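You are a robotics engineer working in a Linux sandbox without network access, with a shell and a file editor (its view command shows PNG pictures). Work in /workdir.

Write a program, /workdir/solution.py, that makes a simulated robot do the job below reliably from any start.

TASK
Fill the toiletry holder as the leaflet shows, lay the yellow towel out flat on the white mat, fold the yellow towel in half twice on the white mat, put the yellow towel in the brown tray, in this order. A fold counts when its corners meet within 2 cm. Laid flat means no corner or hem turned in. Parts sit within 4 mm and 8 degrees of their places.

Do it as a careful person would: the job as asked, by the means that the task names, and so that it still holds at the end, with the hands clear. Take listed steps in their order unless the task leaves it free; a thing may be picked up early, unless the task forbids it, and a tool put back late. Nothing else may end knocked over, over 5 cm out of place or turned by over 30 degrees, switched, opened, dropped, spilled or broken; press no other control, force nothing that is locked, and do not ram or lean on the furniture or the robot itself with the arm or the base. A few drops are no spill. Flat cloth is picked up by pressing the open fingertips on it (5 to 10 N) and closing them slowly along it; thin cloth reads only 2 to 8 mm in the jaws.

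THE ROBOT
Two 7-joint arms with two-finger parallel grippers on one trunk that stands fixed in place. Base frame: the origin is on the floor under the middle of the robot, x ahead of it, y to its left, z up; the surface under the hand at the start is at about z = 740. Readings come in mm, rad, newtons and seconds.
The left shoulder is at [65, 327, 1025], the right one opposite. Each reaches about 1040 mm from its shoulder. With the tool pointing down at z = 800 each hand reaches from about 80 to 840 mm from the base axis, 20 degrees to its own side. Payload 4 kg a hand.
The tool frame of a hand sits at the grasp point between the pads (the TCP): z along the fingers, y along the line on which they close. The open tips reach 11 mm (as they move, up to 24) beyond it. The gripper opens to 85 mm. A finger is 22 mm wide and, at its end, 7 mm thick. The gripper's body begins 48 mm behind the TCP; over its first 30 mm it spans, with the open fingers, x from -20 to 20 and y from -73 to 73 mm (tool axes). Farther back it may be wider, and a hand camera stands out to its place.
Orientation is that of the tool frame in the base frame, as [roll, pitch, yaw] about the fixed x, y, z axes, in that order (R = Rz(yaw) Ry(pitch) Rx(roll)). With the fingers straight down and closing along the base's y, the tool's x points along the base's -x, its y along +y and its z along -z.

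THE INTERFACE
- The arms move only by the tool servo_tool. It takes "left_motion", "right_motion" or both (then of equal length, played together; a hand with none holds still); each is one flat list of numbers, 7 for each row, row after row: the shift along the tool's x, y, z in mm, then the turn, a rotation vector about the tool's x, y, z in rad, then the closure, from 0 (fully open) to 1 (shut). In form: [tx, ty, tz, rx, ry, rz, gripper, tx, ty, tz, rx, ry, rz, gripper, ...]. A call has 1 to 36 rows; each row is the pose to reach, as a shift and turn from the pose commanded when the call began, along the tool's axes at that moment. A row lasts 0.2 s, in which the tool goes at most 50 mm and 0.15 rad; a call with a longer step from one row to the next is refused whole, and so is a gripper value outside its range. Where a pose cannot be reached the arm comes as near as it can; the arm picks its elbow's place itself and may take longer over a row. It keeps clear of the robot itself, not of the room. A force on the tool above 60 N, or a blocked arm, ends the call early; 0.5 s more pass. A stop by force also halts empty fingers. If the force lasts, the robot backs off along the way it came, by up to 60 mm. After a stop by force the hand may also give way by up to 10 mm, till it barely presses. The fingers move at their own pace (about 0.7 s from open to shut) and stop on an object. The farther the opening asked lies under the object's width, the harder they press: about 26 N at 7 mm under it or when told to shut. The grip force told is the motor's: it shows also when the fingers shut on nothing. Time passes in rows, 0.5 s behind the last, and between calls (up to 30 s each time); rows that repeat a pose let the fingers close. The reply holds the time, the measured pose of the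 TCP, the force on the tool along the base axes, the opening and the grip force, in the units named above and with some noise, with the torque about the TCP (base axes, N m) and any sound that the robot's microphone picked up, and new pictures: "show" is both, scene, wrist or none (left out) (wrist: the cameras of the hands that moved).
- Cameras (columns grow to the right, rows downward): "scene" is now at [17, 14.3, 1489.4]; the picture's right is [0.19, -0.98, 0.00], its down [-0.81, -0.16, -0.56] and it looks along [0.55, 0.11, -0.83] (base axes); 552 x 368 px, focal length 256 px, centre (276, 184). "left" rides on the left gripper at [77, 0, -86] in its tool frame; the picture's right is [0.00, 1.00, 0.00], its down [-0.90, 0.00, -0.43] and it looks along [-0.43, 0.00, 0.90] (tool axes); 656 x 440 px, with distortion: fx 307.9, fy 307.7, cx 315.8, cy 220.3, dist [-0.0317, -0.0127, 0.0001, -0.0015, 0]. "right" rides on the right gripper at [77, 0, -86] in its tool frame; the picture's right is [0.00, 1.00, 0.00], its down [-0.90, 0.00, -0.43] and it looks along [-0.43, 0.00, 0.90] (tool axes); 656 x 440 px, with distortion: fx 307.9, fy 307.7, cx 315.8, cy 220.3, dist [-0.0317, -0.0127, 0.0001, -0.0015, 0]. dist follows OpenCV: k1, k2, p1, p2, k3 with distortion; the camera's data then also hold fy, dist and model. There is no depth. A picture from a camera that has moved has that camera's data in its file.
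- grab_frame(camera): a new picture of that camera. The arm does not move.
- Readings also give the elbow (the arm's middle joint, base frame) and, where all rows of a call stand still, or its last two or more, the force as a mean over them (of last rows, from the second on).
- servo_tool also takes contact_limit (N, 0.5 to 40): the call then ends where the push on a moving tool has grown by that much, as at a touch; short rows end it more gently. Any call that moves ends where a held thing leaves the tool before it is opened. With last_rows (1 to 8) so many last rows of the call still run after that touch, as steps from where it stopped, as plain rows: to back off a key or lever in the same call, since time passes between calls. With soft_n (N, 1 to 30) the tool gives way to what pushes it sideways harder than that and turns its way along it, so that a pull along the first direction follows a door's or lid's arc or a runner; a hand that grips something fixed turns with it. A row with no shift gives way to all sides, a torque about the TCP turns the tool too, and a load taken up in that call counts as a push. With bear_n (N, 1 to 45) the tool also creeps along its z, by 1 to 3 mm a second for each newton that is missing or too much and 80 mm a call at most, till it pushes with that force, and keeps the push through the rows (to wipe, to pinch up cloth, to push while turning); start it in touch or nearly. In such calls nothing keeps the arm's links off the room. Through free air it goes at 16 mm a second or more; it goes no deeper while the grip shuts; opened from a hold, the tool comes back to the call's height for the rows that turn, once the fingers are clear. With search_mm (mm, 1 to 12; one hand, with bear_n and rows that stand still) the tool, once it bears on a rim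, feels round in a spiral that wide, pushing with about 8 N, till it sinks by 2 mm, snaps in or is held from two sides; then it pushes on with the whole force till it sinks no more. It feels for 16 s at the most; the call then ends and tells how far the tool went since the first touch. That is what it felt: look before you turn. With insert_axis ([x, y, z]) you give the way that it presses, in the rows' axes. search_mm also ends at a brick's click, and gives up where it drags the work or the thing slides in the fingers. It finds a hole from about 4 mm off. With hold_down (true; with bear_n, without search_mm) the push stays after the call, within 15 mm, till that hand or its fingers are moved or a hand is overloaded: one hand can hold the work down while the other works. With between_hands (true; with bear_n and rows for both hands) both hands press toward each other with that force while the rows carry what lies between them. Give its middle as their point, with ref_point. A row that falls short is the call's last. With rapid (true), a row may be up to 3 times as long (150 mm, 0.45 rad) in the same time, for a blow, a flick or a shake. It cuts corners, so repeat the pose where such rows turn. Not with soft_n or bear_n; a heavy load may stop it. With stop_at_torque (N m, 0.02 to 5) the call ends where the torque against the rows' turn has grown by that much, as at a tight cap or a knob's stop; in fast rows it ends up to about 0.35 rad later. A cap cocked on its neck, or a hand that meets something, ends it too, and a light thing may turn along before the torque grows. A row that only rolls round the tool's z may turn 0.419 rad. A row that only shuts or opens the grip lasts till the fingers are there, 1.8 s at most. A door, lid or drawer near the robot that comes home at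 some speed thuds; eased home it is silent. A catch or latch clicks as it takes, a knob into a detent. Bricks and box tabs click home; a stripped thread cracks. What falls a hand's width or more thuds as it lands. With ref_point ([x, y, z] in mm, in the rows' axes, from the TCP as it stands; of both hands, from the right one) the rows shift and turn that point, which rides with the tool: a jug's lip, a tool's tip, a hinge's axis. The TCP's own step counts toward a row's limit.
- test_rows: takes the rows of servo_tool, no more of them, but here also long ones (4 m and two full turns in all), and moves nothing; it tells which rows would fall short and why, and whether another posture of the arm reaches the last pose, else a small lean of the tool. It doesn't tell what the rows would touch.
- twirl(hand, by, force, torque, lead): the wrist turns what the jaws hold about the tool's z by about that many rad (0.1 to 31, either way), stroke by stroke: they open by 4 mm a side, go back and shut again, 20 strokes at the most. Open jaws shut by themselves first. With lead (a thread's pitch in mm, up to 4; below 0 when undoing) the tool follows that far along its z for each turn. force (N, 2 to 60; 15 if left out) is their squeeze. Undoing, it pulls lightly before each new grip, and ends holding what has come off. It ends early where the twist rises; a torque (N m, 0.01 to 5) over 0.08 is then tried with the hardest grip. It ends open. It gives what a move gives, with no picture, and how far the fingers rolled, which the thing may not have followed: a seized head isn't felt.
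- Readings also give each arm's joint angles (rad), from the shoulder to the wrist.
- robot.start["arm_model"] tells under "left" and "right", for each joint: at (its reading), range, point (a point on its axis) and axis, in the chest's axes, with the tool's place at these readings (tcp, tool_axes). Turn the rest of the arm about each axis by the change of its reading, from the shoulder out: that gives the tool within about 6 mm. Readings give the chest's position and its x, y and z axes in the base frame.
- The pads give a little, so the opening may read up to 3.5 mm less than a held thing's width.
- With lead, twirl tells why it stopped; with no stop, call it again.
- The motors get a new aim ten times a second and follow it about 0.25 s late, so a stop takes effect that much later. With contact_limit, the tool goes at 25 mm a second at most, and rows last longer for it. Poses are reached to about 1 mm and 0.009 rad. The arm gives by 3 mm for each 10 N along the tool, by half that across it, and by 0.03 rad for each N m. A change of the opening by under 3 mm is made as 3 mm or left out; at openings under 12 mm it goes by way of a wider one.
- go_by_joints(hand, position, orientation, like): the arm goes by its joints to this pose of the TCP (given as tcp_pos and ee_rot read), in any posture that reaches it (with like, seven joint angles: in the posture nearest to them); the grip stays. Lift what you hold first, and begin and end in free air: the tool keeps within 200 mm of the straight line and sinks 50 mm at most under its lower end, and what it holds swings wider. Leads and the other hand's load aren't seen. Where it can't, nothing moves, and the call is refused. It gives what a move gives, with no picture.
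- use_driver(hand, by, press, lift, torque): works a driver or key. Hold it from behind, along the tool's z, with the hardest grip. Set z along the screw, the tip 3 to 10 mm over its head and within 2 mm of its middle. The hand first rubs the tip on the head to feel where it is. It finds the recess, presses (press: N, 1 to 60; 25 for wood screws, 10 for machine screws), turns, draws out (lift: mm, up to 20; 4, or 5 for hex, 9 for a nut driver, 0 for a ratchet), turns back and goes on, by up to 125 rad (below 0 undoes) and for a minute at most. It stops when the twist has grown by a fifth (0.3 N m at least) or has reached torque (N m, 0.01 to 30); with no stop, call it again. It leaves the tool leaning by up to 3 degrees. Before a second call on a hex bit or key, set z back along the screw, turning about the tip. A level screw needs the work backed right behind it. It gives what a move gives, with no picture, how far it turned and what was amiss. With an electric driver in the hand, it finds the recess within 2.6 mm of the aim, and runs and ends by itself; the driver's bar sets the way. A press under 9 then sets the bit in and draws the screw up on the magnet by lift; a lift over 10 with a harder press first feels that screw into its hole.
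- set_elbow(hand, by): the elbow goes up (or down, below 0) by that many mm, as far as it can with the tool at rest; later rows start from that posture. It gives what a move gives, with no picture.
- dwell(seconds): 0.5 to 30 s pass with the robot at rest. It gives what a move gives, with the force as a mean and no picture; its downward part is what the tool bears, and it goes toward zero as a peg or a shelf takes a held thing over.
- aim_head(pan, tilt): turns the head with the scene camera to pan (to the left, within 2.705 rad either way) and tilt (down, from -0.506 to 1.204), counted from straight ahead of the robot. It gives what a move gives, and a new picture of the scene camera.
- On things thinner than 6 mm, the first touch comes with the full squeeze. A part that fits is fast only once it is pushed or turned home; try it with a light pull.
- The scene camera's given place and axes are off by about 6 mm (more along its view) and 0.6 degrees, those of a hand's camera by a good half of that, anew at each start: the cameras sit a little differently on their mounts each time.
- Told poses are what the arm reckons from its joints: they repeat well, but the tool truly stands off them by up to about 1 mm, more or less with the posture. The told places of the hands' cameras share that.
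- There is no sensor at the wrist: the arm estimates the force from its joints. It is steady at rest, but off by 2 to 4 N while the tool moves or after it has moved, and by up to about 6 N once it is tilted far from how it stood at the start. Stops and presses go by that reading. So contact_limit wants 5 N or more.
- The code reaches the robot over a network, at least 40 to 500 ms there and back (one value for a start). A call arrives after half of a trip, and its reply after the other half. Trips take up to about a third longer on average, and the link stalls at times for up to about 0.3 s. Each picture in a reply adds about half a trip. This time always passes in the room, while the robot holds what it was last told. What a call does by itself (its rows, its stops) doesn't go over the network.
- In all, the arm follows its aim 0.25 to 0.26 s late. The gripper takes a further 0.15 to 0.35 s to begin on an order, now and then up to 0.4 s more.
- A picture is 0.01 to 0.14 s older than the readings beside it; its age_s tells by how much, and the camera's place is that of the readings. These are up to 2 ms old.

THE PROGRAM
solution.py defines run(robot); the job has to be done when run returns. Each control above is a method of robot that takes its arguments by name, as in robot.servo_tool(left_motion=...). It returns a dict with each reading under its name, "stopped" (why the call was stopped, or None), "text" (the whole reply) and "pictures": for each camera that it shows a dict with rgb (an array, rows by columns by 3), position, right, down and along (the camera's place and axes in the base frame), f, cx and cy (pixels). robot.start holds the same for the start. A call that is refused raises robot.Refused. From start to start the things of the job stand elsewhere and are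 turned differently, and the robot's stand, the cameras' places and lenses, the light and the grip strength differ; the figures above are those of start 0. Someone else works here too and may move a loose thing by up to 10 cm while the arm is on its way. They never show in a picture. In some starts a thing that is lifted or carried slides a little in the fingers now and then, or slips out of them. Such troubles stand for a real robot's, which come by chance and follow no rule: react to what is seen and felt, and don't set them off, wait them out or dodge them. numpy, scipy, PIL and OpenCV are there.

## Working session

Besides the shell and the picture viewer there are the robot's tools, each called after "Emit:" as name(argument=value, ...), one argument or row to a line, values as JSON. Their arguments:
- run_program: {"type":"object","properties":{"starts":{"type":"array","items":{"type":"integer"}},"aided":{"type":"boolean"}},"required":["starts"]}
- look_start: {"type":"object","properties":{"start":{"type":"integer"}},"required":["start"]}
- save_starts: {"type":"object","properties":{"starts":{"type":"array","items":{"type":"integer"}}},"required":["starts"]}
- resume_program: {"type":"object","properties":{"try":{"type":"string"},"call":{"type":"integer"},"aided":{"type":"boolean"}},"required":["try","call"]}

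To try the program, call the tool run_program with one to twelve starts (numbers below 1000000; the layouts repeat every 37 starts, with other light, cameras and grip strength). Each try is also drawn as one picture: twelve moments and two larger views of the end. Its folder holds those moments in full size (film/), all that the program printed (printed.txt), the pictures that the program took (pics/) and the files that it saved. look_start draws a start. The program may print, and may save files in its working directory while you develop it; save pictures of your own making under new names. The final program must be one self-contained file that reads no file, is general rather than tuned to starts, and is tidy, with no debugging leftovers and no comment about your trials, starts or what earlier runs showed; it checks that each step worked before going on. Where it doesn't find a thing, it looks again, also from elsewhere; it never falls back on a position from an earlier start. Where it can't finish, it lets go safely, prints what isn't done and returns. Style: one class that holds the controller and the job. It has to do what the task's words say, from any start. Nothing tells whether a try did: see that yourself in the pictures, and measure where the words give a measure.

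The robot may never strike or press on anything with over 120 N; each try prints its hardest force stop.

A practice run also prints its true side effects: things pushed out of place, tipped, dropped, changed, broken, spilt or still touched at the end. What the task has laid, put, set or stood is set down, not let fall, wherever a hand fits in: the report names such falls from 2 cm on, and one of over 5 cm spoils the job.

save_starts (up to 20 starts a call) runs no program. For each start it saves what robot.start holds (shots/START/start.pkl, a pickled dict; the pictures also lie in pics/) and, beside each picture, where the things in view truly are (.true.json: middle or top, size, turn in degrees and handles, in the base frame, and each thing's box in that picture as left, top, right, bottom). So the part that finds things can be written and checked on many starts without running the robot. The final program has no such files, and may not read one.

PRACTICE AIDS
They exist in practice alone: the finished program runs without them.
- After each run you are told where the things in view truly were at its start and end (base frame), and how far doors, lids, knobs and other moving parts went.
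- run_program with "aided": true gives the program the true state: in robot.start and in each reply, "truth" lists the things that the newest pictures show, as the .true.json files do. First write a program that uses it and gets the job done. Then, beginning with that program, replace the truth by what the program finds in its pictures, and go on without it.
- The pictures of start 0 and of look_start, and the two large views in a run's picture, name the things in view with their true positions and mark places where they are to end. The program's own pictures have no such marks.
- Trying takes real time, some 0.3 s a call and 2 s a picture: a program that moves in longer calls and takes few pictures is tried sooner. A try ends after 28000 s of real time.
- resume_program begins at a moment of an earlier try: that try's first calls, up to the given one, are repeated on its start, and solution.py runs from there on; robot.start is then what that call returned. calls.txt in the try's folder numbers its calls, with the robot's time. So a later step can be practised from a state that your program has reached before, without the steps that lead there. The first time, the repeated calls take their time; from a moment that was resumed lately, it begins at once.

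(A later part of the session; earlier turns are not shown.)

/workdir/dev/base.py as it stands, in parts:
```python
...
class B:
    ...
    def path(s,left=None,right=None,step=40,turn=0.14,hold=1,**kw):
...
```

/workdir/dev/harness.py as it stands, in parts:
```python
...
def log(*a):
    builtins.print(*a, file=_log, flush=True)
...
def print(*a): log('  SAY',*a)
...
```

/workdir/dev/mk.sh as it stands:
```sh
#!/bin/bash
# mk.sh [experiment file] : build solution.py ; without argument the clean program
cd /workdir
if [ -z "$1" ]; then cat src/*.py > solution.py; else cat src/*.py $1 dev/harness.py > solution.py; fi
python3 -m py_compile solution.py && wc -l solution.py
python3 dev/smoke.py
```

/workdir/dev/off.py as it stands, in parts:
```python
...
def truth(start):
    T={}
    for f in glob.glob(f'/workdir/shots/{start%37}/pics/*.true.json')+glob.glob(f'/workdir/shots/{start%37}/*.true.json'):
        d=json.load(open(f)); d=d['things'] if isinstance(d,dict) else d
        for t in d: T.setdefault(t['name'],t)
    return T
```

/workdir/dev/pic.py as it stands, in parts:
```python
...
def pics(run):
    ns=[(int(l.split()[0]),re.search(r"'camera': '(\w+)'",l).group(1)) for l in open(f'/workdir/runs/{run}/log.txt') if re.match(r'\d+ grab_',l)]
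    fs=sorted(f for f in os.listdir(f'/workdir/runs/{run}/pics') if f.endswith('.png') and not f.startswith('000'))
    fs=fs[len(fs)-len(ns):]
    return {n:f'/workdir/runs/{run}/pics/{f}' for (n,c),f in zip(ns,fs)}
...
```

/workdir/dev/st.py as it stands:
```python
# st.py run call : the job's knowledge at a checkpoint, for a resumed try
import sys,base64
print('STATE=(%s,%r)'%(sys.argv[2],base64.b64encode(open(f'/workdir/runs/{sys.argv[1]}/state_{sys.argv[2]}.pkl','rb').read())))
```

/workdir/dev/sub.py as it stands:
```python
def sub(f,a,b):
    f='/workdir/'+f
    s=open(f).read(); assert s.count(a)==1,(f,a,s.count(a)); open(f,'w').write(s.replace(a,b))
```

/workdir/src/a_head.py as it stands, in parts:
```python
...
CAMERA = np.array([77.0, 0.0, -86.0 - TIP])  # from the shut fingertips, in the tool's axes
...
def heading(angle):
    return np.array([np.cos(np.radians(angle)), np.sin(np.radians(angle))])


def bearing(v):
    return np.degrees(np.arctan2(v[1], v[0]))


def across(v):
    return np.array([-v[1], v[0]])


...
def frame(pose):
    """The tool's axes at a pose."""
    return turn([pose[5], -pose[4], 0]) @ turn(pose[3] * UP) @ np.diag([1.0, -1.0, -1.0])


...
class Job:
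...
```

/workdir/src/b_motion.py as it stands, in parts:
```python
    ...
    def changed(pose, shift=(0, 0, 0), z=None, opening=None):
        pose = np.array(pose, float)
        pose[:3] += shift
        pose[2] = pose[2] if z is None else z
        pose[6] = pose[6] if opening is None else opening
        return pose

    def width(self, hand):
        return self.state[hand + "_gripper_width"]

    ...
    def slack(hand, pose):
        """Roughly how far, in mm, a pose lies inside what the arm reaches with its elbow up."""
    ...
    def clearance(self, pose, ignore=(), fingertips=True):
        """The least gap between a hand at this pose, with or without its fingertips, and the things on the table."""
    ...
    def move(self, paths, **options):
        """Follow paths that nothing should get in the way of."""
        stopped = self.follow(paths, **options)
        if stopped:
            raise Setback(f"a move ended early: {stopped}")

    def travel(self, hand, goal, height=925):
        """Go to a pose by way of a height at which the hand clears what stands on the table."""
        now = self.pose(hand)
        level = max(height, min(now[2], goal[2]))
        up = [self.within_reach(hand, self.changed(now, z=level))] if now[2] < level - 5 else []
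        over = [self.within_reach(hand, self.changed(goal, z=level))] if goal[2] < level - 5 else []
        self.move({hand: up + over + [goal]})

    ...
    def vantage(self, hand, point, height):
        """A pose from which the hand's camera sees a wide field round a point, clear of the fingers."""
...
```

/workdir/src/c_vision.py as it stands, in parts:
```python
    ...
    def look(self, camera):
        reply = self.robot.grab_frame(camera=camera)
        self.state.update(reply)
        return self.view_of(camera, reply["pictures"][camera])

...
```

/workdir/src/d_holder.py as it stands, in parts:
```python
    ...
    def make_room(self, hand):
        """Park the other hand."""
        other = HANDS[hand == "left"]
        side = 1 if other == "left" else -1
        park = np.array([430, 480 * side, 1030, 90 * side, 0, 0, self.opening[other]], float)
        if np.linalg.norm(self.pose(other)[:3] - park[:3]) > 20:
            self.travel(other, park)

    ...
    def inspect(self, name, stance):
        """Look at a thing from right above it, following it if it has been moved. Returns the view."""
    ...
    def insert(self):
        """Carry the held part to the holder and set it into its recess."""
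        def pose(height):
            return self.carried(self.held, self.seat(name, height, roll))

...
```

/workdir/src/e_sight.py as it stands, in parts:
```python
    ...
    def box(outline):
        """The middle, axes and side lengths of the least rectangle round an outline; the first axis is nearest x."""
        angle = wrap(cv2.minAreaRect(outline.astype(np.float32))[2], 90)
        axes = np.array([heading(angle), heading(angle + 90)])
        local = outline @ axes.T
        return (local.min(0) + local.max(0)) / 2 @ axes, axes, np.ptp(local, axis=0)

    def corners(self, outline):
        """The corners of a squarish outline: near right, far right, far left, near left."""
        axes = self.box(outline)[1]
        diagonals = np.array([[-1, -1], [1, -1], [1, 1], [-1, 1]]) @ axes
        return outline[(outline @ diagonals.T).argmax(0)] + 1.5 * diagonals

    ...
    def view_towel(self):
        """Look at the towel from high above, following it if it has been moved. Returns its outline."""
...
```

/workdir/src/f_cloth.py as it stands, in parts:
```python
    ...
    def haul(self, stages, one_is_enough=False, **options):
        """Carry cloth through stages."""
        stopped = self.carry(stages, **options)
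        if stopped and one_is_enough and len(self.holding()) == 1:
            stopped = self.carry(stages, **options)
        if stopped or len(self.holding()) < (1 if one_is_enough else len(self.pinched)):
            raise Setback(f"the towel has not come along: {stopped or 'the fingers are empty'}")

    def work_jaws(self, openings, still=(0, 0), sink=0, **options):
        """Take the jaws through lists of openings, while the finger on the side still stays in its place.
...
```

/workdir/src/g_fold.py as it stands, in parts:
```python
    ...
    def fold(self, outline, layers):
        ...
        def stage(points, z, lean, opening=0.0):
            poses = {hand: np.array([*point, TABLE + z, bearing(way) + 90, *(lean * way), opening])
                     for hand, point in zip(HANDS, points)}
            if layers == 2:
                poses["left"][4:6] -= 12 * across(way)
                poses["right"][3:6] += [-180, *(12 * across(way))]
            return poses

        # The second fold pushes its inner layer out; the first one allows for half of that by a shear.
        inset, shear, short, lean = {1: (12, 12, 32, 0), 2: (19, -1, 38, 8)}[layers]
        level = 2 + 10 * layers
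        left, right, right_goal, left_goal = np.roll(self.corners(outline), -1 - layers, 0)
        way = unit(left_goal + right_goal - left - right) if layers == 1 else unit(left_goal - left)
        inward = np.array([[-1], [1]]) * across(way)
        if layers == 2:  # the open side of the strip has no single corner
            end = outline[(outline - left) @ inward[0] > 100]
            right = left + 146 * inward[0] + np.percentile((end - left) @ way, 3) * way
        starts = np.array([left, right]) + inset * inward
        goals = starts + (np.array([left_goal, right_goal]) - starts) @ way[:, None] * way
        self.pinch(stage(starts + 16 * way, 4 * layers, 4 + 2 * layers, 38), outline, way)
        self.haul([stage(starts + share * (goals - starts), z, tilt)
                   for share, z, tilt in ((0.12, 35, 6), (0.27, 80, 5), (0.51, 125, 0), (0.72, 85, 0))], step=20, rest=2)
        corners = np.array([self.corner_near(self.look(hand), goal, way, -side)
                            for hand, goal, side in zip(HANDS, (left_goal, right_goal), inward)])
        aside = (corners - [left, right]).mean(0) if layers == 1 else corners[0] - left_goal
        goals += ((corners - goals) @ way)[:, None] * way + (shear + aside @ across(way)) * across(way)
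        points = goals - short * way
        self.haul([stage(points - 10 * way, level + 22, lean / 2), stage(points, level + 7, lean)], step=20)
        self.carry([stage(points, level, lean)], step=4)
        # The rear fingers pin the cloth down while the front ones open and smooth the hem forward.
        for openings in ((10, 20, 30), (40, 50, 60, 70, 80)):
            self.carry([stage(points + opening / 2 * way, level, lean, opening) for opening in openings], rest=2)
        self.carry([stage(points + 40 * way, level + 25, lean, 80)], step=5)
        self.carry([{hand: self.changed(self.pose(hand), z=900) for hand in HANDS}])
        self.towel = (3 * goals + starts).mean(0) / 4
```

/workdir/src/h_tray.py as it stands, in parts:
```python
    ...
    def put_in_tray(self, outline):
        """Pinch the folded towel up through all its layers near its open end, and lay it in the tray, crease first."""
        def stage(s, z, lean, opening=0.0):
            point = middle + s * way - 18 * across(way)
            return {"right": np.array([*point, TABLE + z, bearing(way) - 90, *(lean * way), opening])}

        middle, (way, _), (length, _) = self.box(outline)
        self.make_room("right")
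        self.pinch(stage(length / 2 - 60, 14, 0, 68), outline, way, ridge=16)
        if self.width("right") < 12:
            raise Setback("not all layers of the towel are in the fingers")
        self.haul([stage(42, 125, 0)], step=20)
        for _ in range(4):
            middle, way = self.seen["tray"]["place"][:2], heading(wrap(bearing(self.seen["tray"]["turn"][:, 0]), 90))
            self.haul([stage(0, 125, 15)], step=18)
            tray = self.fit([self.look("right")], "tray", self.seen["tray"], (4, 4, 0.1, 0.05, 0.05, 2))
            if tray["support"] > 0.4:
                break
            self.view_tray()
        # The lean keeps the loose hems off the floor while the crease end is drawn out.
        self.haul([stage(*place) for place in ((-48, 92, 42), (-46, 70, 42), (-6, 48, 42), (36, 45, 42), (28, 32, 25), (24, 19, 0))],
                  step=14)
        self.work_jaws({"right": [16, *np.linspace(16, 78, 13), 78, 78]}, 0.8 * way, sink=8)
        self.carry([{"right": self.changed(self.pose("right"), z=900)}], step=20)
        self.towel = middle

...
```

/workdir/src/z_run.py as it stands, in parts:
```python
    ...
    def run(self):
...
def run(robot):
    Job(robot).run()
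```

```bash
cd /workdir; cat dev/sub.py; python3 - <<'E'
import sys; sys.path.insert(0,'dev')
from sub import sub
import inspect; print(inspect.getsource(sub))
E
sed -n 80,100p src/c_vision.py; cat dev/gaps.py; cat dev/f1.py; python3 dev/f1.py 1 078 080 | tail -30
```

```text
def sub(f,a,b):
    f='/workdir/'+f
    s=open(f).read(); assert s.count(a)==1,(f,a,s.count(a)); open(f,'w').write(s.replace(a,b))
def sub(f,a,b):
    f='/workdir/'+f
    s=open(f).read(); assert s.count(a)==1,(f,a,s.count(a)); open(f,'w').write(s.replace(a,b))

        if name == "mat":
            return rgb[..., 0] / 2
        chroma = rgb.max(-1) - rgb.min(-1)
        off = np.radians(abs(wrap(view["hsv"][..., 0] - COLOURS[name][0])))
        if name in ("holder", "towel", "tray"):
            return chroma * np.cos(off)
        return np.maximum(chroma * (np.cos(off) - 1.5 * np.sin(off)), -0.02)

    # ---------------------------------------------------------------- finding rigid things

    @staticmethod
    def rests(name):
        """For each side that a thing can lie on, the upright one first, the turns that it can have."""
        half, full = range(0, 180, 10), range(0, 360, 12)
        sides = {"soap": [((0, 0, 0), half), ((90, 0, 0), half), ((0, 90, 0), half)],
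                 "holder": [((0, 0, 0), range(0, 360, 4))], "tray": [((0, 0, 0), range(-45, 45, 4))],
                 "mat": [((0, 0, 0), range(-12, 13, 3))]}.get(name, [((0, 0, 0), [0]), ((0, 90, 0), full)])
        return [[turn(yaw * UP) @ turn(side) for yaw in yaws] for side, yaws in sides]

    @staticmethod
    def recess(name):
# gaps.py logs : corner offsets after each step, relative to the bottom layer
import re,sys,numpy as np
for f in sys.argv[1:]:
    T=None; out=[]
    for l in open(f):
        if 'TOWEL' in l: T=np.array(eval(l[l.index('['):l.rindex(']')+1]))
        if 'OUT' in l and T is not None:
            D=np.linalg.norm(T[:,None,:2]-T[:,:2],axis=2); g=np.sort(D[np.triu_indices(4,1)])
            if g[1]<40 and g[2]>230:
                s='F1'
                for P in (T[np.argsort(T[:,0])[:2]],T[np.argsort(T[:,0])[2:]]):
                    P=P[np.argsort(P[:,2])]; s+=' %s'%(P[1]-P[0]).tolist()
                out.append(s)
            elif g[-1]<50:
                P=T[np.argsort(T[:,2])]; out.append('F2 '+' '.join(str(p.tolist()) for p in P[1:]-P[0])+' max %.0f/%.0f'%(g[-1],np.linalg.norm(T[:,None]-T,axis=2).max()))
    print(f.split('/')[-2],' | '.join(out).replace(', ',','))
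# per fold: measured goal corners against the true ones, and the result
import re,sys,glob,numpy as np
for f in sorted(sum([glob.glob(f'/workdir/runs/{r}*/log.txt') for r in sys.argv[2:]],[])):
    T=None; C=[]; k=int(sys.argv[1]); prev=None
    for l in open(f):
        if 'TOWEL' in l: T=np.array(eval(l[l.index('['):l.rindex(']')+1]))
        if 'CORNER' in l: C.append((np.array(eval(l[l.index('['):])),T))
        if 'OUT from' in l:
            st=l.split('folds')[1].split()[0]
            if prev and prev[0]==str(k-1) and len(C)==2:
                T0=prev[1]; 
                if k==1:
                    o=np.argsort(T0[:,1]); top=sorted(o[2:],key=lambda i:-T0[i,0]); bot=sorted(o[:2],key=lambda i:-T0[i,0]); e=T0[bot[0],:2]-T0[bot[1],:2]; e=e/np.linalg.norm(e); A=np.array([e,[-e[1],e[0]]]).T
                    r=lambda v:'%3d,%3d'%tuple((v[:2]@A).round())
                    print(f.split('/')[-2][9:],'rot %3d'%np.degrees(np.arctan2(e[1],e[0])),'order',[int(i) for i in top+bot],' '.join('| start %s seen %s slid %s => %s z%d'%(r(T0[t]-T0[b]),r(c-Tc[b,:2]),r(T[b]-Tc[b]),r(T[t]-T[b]),T[t,2]-T[b,2]) for t,b,(c,Tc) in zip(top,bot,C)))
                else:
                    o=np.argsort(T0[:,0]); top=sorted(o[:2],key=lambda i:T0[i,2]); bot=sorted(o[2:],key=lambda i:T0[i,2]); e=T0[bot[0],:2]-T0[top[0],:2]; e=e/np.linalg.norm(e); A=np.array([e,[-e[1],e[0]]]).T
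                    r=lambda v:'%3d,%3d'%tuple((v[:2]@A).round()); c,Tc=C[1]; b=bot[0]
                    print(f.split('/')[-2][9:],'rot %3d'%np.degrees(np.arctan2(e[1],e[0])),'Nb=%d'%top[0],'near',r(T0[top[1]]-T0[top[0]]),'far',r(T0[bot[1]]-T0[b]),'seen',r(c-Tc[b,:2]),'seen-Ft',r(c-Tc[bot[1],:2]),'slid',r(T[b]-Tc[b]),'=> Ft',r(T[bot[1]]-T[b]),'Nt',r(T[top[1]]-T[b]),'Nb',r(T[top[0]]-T[b]),'z',T[top[0],2]-T[b,2])
            prev=(st,T); C=[]
38 rot   1 order [1, 2, 0, 3] | start  -1,276 seen  -1, -1 slid   1, -8 =>   4,  6 z18 | start  -1,291 seen  -2, -2 slid  -1, -3 =>   9,  1 z15
39 rot   0 order [2, 3, 1, 0] | start  -1,292 seen   0, -1 slid   0, -3 =>  10,  0 z8 | start   2,284 seen  -2, -2 slid   1, -4 =>  16,  3 z15
42 rot   0 order [2, 3, 1, 0] | start   3,292 seen   0, -2 slid  -1, -3 =>  11,  0 z8 | start   2,284 seen  -2, -3 slid  -1, -3 =>  16, -3 z17
43 rot   0 order [2, 3, 1, 0] | start  -1,292 seen  -1, -1 slid  -3,-13 =>  11,  0 z8 | start   1,284 seen  -1, -1 slid  -2, -3 =>  15,  2 z17
44 rot   1 order [1, 2, 0, 3] | start   6,278 seen   0, -2 slid   3,  0 =>   5,  3 z15 | start   0,291 seen  -3,  0 slid   0,  0 =>   8,  0 z17
47 rot  -1 order [3, 0, 2, 1] | start  -9,290 seen  -1, -1 slid  -2, -4 =>   8,  5 z15 | start  -5,283 seen  -2, -2 slid  -4,  2 =>  14, -5 z15
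48 rot   0 order [3, 0, 2, 1] | start   3,281 seen   1, -1 slid   0, -4 =>   9,  4 z17 | start   0,291 seen  -1, -3 slid   1, -4 =>   6, -6 z9
49 rot   0 order [2, 3, 1, 0] | start   1,292 seen   1, -2 slid  -1, -4 =>  13,  1 z7 | start  -2,283 seen  -3, -1 slid  -2,  2 =>  14, -2 z14
50 rot   0 order [2, 3, 1, 0] | start  -6,292 seen  -1, -2 slid   0, -6 =>  11,  1 z7 | start  -1,283 seen  -1, -1 slid  -1,  1 =>  19, -1 z6
51 rot   1 order [3, 0, 2, 1] | start   8,282 seen   0, -1 slid   1,-14 =>  11,  5 z14 | start   3,292 seen   0, -3 slid  -2,  1 =>  11, -4 z14
52 rot   1 order [3, 0, 2, 1] | start   5,279 seen  -1, -1 slid   0,-10 =>   8,  5 z14 | start   6,292 seen  -1, -2 slid  -1,  1 =>  11, -5 z10
54 rot   0 order [3, 0, 2, 1] | start   2,280 seen   1, -2 slid   1, -3 =>   8,  1 z13 | start  -1,292 seen  -1, -3 slid   0,  2 =>  11, -6 z14
55 rot   0 order [2, 3, 1, 0] | start  -1,292 seen   0, -1 slid  -3, -3 =>  11,  2 z7 | start   1,283 seen  -3, -1 slid  -2, -1 =>  16,  0 z16
57 rot  -1 order [3, 0, 2, 1] | start  -7,290 seen   0, -1 slid  -2, -5 =>  10,  6 z13 | start  -6,284 seen  -3, -3 slid  -2,  0 =>  15, -6 z17
58 rot  -1 order [3, 0, 2, 1] | start  -6,290 seen   0, -3 slid  -2, -8 =>  13,  3 z13 | start -15,284 seen  -1, -2 slid   1, -2 =>   9,-12 z14
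61 rot   1 order [2, 3, 1, 0] | start   5,291 seen   0, -2 slid  -1, -3 =>  13,  0 z6 | start   1,283 seen  -1, -2 slid   0, -2 =>  14, -1 z16
63 rot   1 order [3, 0, 2, 1] | start   9,279 seen   1, -2 slid   2, -3 =>   9,  5 z16 | start   4,291 seen  -2, -1 slid  -1,  2 =>   7, -5 z13
65 rot   0 order [3, 0, 2, 1] | start -10,291 seen   0, -1 slid  -1, -6 =>   4,  5 z14 | start  -6,280 seen  -2, -2 slid  -3,  3 =>  14, -5 z12
67 rot   0 order [2, 3, 1, 0] | start   1,292 seen   0,  0 slid  -2, -2 =>  10,  0 z8 | start   3,283 seen  -2, -2 slid   0, -3 =>  16,  1 z14
68 rot   0 order [3, 0, 2, 1] | start  -7,291 seen  -1, -2 slid  -3, -9 =>   9,  5 z13 | start  -6,285 seen  -1, -2 slid   0,  0 =>  11, -1 z16
69 rot   0 order [3, 0, 2, 1] | start  -7,290 seen   0,  0 slid   0, -2 =>   6,  4 z12 | start  -6,282 seen  -2, -1 slid  -3,  0 =>  16, -4 z15
71 rot   0 order [2, 3, 1, 0] | start  -3,292 seen   1, -2 slid  -1, -5 =>  10,  0 z8 | start   3,280 seen  -1, -2 slid   0, -5 =>  19,  0 z16
72 rot  -1 order [3, 0, 2, 1] | start -10,291 seen   1, -1 slid   0, -8 =>   9,  5 z16 | start  -9,282 seen  -3, -2 slid   1, -2 =>  13, -7 z13
74 rot   0 order [2, 3, 1, 0] | start  -3,292 seen   0,  0 slid  -1, -2 =>   9,  0 z8 | start  -1,283 seen  -1,  0 slid  -2, -3 =>  11,  4 z16
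```

```bash
cd /workdir; python3 - <<'E'
import sys; sys.path.insert(0,'dev')
from sub import sub
sub('src/g_fold.py',"{1: (12, 12, 32, 0), 2: (19, -1, 38, 8)}[layers]","{1: (12, 12, (30, 36), 0), 2: (19, -1, (38, 38), 8)}[layers]")
sub('src/g_fold.py',"points = goals - short * way","points = goals - np.outer(short, way)")
sub('src/h_tray.py',"stage(length / 2 - 60, 14, 0, 68)","stage(length / 2 - 56, 14, 0, 68)")
sub('src/h_tray.py',"""        self.haul([stage(*place) for place in ((-48, 92, 42), (-46, 70, 42), (-6, 48, 42), (36, 45, 42), (28, 32, 25), (24, 19, 0))],
                  step=14)
        self.work_jaws({"right": [16, *np.linspace(16, 78, 13), 78, 78]}, 0.8 * way, sink=8)
""","""        path = ((-72, 92, 42), (-70, 70, 42), (-30, 58, 42), (8, 56, 42), (-14, 38, 36), (-32, 23, 8), (2, 21, 0), (2, 19, 0))
        self.haul([stage(*place) for place in path], step=14)
        # As it opens, the front finger smooths the hems forward.
        self.work_jaws({"right": [16, *np.linspace(16, 78, 13), 78, 78]}, -0.8 * way, sink=8)
""")
E
cat > dev/x_m.py <<'E'
TRACE=['find','fit','take','insert','best_grip','is_seated','track_holder','set_down','can_carry']
def TT(j): return np.array(j.robot.truth['yellow towel']['own_corners'])
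def rel(j,o,tag):
    m,ax,sd=j.box(o); T=TT(j)[ORDER]; D=np.linalg.norm(T[:,None,:2]-T[:,:2],axis=2).max()
    log('  REL',tag,'box',sd.round().tolist(),((T[1:,:2]-T[0,:2])@ax.T).round().astype(int).tolist(),(T[:,2]-740).astype(int).tolist(),'max %.0f'%D)
    c=j.corners(o)[1]; j.make_room('right')
    j.travel('right',j.vantage('right',c,930),830); j.look('right')
    log('  CLOSE',j.robot.n,c.round(1).tolist(),ax[0].round(3).tolist(),TT(j).tolist())
    # from the front and from the side, low and slanting
    for name,way in (('front',-ax[0]),('side',across(ax[0]))):
        try:
            for yaw in ((0,) if name=='front' else (-90,)):
                for lean in ((-12,-8,-4,0,4,8,12,16) if name=='front' else (-20,-14,-8,0)):
                    d=heading(bearing(ax[0])+yaw); pose=np.array([*(c+d*(95 if name=='front' else 105)),880+(name=='front')*10,bearing(d),*(lean*d),85.3]); pose=j.changed(pose,-frame(pose)@CAMERA)
                    if j.slack('right',pose)>5 and j.clearance(pose)>8: break
                log('  SLANT',name,lean,pose.round(),round(j.slack('right',pose)),round(j.clearance(pose)))
                if j.slack('right',pose)>5 and j.clearance(pose)>8:
                    j.travel('right',pose,850); j.look('right'); log('  SIDE',name,j.robot.n,c.round(1).tolist(),ax[0].round(3).tolist(),TT(j).tolist())
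        except Setback as e: log('  SAY',e)
def main(j):
    cn=Job.corner_near
    def cn2(j,v,*a):
        r=cn(j,v,*a); log('  CORNER',v['camera'],r.round(1).tolist()); return r
    Job.corner_near=cn2; put=Job.put_in_tray; haul=Job.haul; wj=Job.work_jaws
    def say(tag):
        T=TT(j)[ORDER]; p=j.pose('right'); way=heading(p[3]+90)
        log('  TRC',tag,'w%.0f z%.0f'%(j.width('right'),p[2]-740),p[4:6].round(),'F%.0f'%j.state['right_ft_force'][2],np.c_[(T[:,:2]-p[:2])@np.array([way,across(way)]).T,T[:,2]-740].round().astype(int).tolist())
    def put2(j,o):
        global ORDER
        ORDER=np.argsort(TT(j)[:,2]); rel(j,o,'before')
        def h2(s,*a,**k): r=haul(s,*a,**k); say('haul'); return r
        def w2(s,*a,**k): r=wj(s,*a,**k); say('jaws'); return r
        Job.haul=h2; Job.work_jaws=w2
        try: put(j,o)
        finally: Job.haul=haul; Job.work_jaws=wj
        rel(j,j.view_towel(),'n0 tray')
    Job.put_in_tray=put2
    if 'STATE' in globals(): o=j.view_towel(); j.put_in_tray(o)
    else: j.run()
E
python3 dev/st.py 063_start2 98 > /tmp/st.py; dev/mk.sh "/tmp/st.py dev/x_m.py"
```

```text
1520 solution.py
smoke ok: servo_tool
```

Emit:
resume_program(
  try="063_start2",
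  call=98,
  aided=true,
)

```text
start 2: the program ran to its end; ended at 310 s after 26 calls; force stops 0; side effects: none; picture: runs/081_start2/film.png
truly, at the start (base frame, mm): toiletry holder middle [404.0, 402.0, 754.0], turned -101.0 degrees; orange hair wash bottle middle [669.0, 343.0, 783.0], turned 16.0 degrees; green hair balm bottle middle [597.0, 391.0, 783.0], turned 157.0 degrees; blue shower gel bottle middle [451.0, 589.0, 783.0], turned 10.0 degrees; purple hand cream bottle middle [576.0, 561.0, 783.0], turned -25.0 degrees; red bath foam bottle middle [680.0, 470.0, 783.0], turned -89.0 degrees; pink soap bar middle [505.0, 535.0, 762.0], turned 165.0 degrees; yellow towel middle [424.0, -325.0, 752.0], its own corners [[338.0, -226.0, 743.0], [426.0, -498.0, 745.0], [502.0, -411.0, 743.0], [425.0, -158.0, 761.0]], 46% lying open; white mat top [530.0, 100.0, 742.0], turned -90.0 degrees; brown tray top [691.0, -243.0, 745.0], turned -59.0 degrees; toiletry leaflet middle [881.0, 290.0, 873.0], turned -104.0 degrees
truly, at the end (base frame, mm): toiletry holder middle [404.0, 402.0, 754.0], turned -101.0 degrees; orange hair wash bottle middle [669.0, 343.0, 783.0], turned 16.0 degrees; green hair balm bottle middle [597.0, 391.0, 783.0], turned 157.0 degrees; blue shower gel bottle middle [451.0, 589.0, 783.0], turned 10.0 degrees; purple hand cream bottle middle [576.0, 561.0, 783.0], turned -25.0 degrees; red bath foam bottle middle [680.0, 470.0, 783.0], turned -89.0 degrees; pink soap bar middle [505.0, 535.0, 762.0], turned 165.0 degrees; yellow towel middle [700.0, -240.0, 764.0], its own corners [[787.0, -262.0, 754.0], [781.0, -263.0, 772.0], [775.0, -275.0, 749.0], [778.0, -264.0, 751.0]], 21% lying open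; white mat top [530.0, 100.0, 742.0], turned -90.0 degrees; brown tray top [691.0, -243.0, 745.0], turned -59.0 degrees; brown tray middle [691.0, -243.0, 752.0], turned -59.0 degrees
```

```bash
cd /workdir; grep -E "REL|TRC|SLANT|SIDE|SAY|Error|CLOSE" runs/081_start2/log.txt | cut -c1-200; cat dev/pic.py; ls runs/081_start2/pics | tail -20
```

```text
  REL before box [156.0, 151.0] [[1, 1], [9, -4], [-9, -2]] [5, 11, 14, 31] max 18
  CLOSE 104 [667.9, -61.7] [0.984, -0.18] [[665.0, -60.0, 754.0], [648.0, -54.0, 771.0], [657.0, -54.0, 745.0], [658.0, -53.0, 751.0]]
  SLANT front -4 [678. -64. 786. -10.  -4.   1.  85.] 6 23
  SIDE front 106 [667.9, -61.7] [0.984, -0.18] [[665.0, -60.0, 754.0], [648.0, -54.0, 771.0], [657.0, -54.0, 745.0], [658.0, -53.0, 751.0]]
  SLANT side -20 [ 669.  -57.  803. -100.    4.   20.   85.] 88 44
  SIDE side 108 [667.9, -61.7] [0.984, -0.18] [[665.0, -60.0, 754.0], [648.0, -54.0, 771.0], [657.0, -54.0, 745.0], [658.0, -53.0, 751.0]]
  TRC jaws w21 z16 [0. 0.] F10 [[17, -50, 5], [22, -47, 9], [36, -50, 9], [33, -46, 27]]
  TRC haul w19 z118 [ 0. -0.] F-0 [[8, -51, 97], [17, -50, 101], [24, -54, 101], [33, -47, 127]]
  TRC haul w18 z126 [12.  8.] F-2 [[10, -52, 103], [17, -50, 111], [24, -55, 114], [30, -44, 143]]
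  TRC haul w17 z29 [ 0. -0.] F14 [[24, -48, 25], [23, -46, 31], [28, -49, 37], [29, -42, 47]]
  TRC jaws w78 z13 [-0. -0.] F2 [[12, -54, 24], [23, -48, 26], [30, -52, 30], [24, -46, 54]]
  REL n0 tray box [129.0, 157.0] [[9, 7], [17, 4], [12, 6]] [9, 11, 14, 32] max 18
  CLOSE 124 [791.5, -262.0] [0.811, 0.584] [[787.0, -262.0, 754.0], [781.0, -263.0, 772.0], [775.0, -275.0, 749.0], [778.0, -264.0, 751.0]]
  SLANT front 16 [ 833. -232.  763.   36.   13.    9.   85.] 3 4
  SLANT side 0 [ 808. -285.  770.  -54.    0.   -0.   85.] -48 6
import sys,re,os
def pics(run):
    ns=[(int(l.split()[0]),re.search(r"'camera': '(\w+)'",l).group(1)) for l in open(f'/workdir/runs/{run}/log.txt') if re.match(r'\d+ grab_',l)]
    fs=sorted(f for f in os.listdir(f'/workdir/runs/{run}/pics') if f.endswith('.png') and not f.startswith('000'))
    fs=fs[len(fs)-len(ns):]
    return {n:f'/workdir/runs/{run}/pics/{f}' for (n,c),f in zip(ns,fs)}
if __name__=='__main__':
    P=pics(sys.argv[1]); print(' '.join(P[int(a)] for a in sys.argv[2:]) if sys.argv[2:] else P)
131_left.json
131_left.png
135_right.json
135_right.png
137_right.json
137_right.png
139_right.json
139_right.png
141_right.json
141_right.png
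149_right.json
149_right.png
155_right.json
155_right.png
157_right.json
157_right.png
```

```bash
cd /workdir; python3 - <<'E'
import sys; sys.path.insert(0,'dev')
from pic import pics
from PIL import Image
import numpy as np
P=pics('081_start2'); print(P.keys())
ims=[np.array(Image.open(P[n]).convert('RGB')) for n in (104,106,108,124)]
Image.fromarray(np.vstack([np.hstack(ims[:2]),np.hstack(ims[2:])])).save('/tmp/a.png')
E
```

```text
dict_keys([101, 104, 106, 108, 110, 117, 122, 124])
```

View /tmp/a.png

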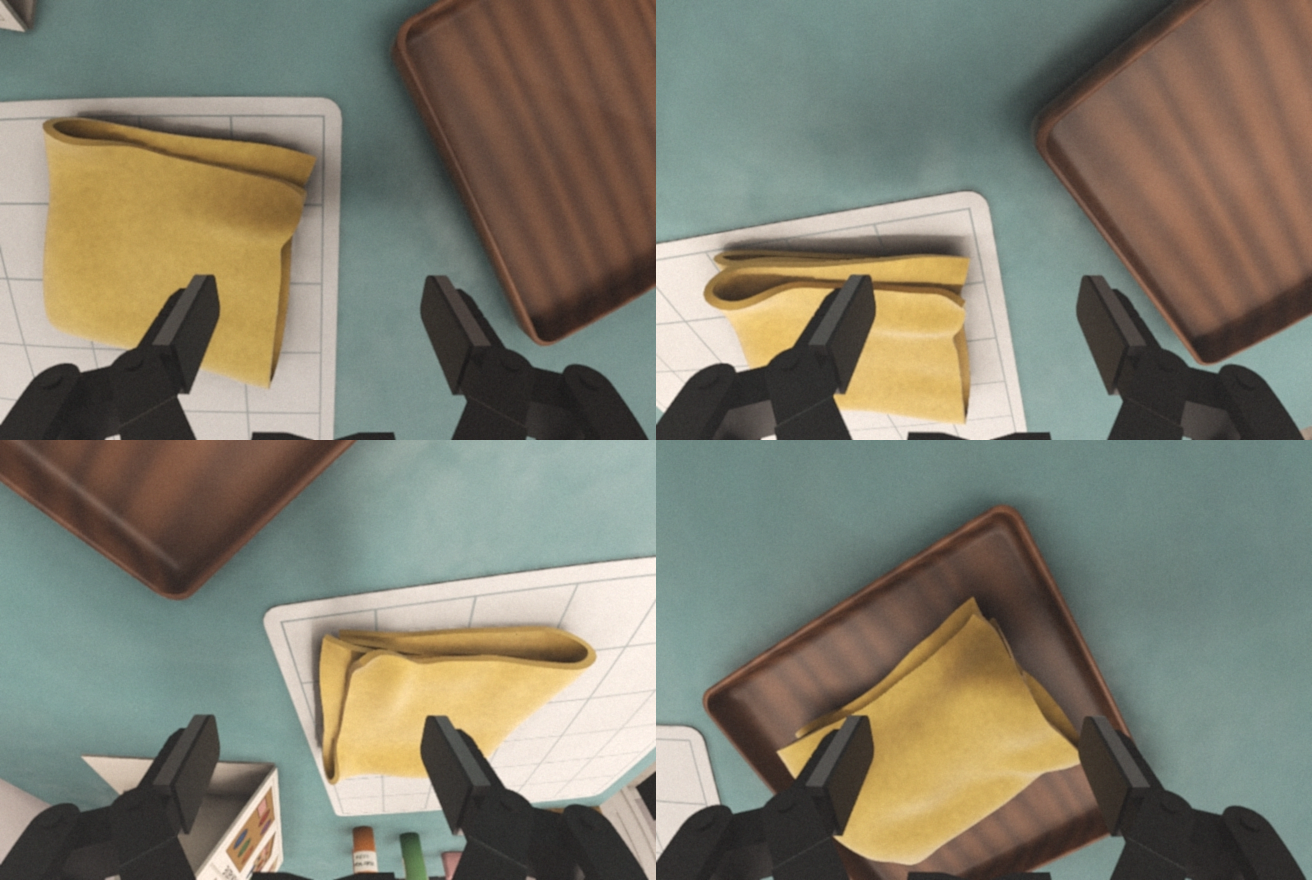

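```bash
cd /workdir; python3 - <<'E'
s=open('dev/x_m.py').read()
a=s.index("    # from the front and"); b=s.index("def main(j):")
s=s[:a]+"""    try:
        pose=j.vantage('right',c-110*across(ax[0])-20*ax[0],910)
        if j.clearance(pose)>8: j.move({'right':[pose]}); j.look('right'); log('  SIDE',j.robot.n,c.round(1).tolist(),ax[0].round(3).tolist(),TT(j).tolist())
    except Setback as e: log('  SAY',e)
"""+s[b:]
open('dev/x_m.py','w').write(s)
E
dev/mk.sh dev/x_m.py
```

```text
1512 solution.py
smoke ok: servo_tool
```

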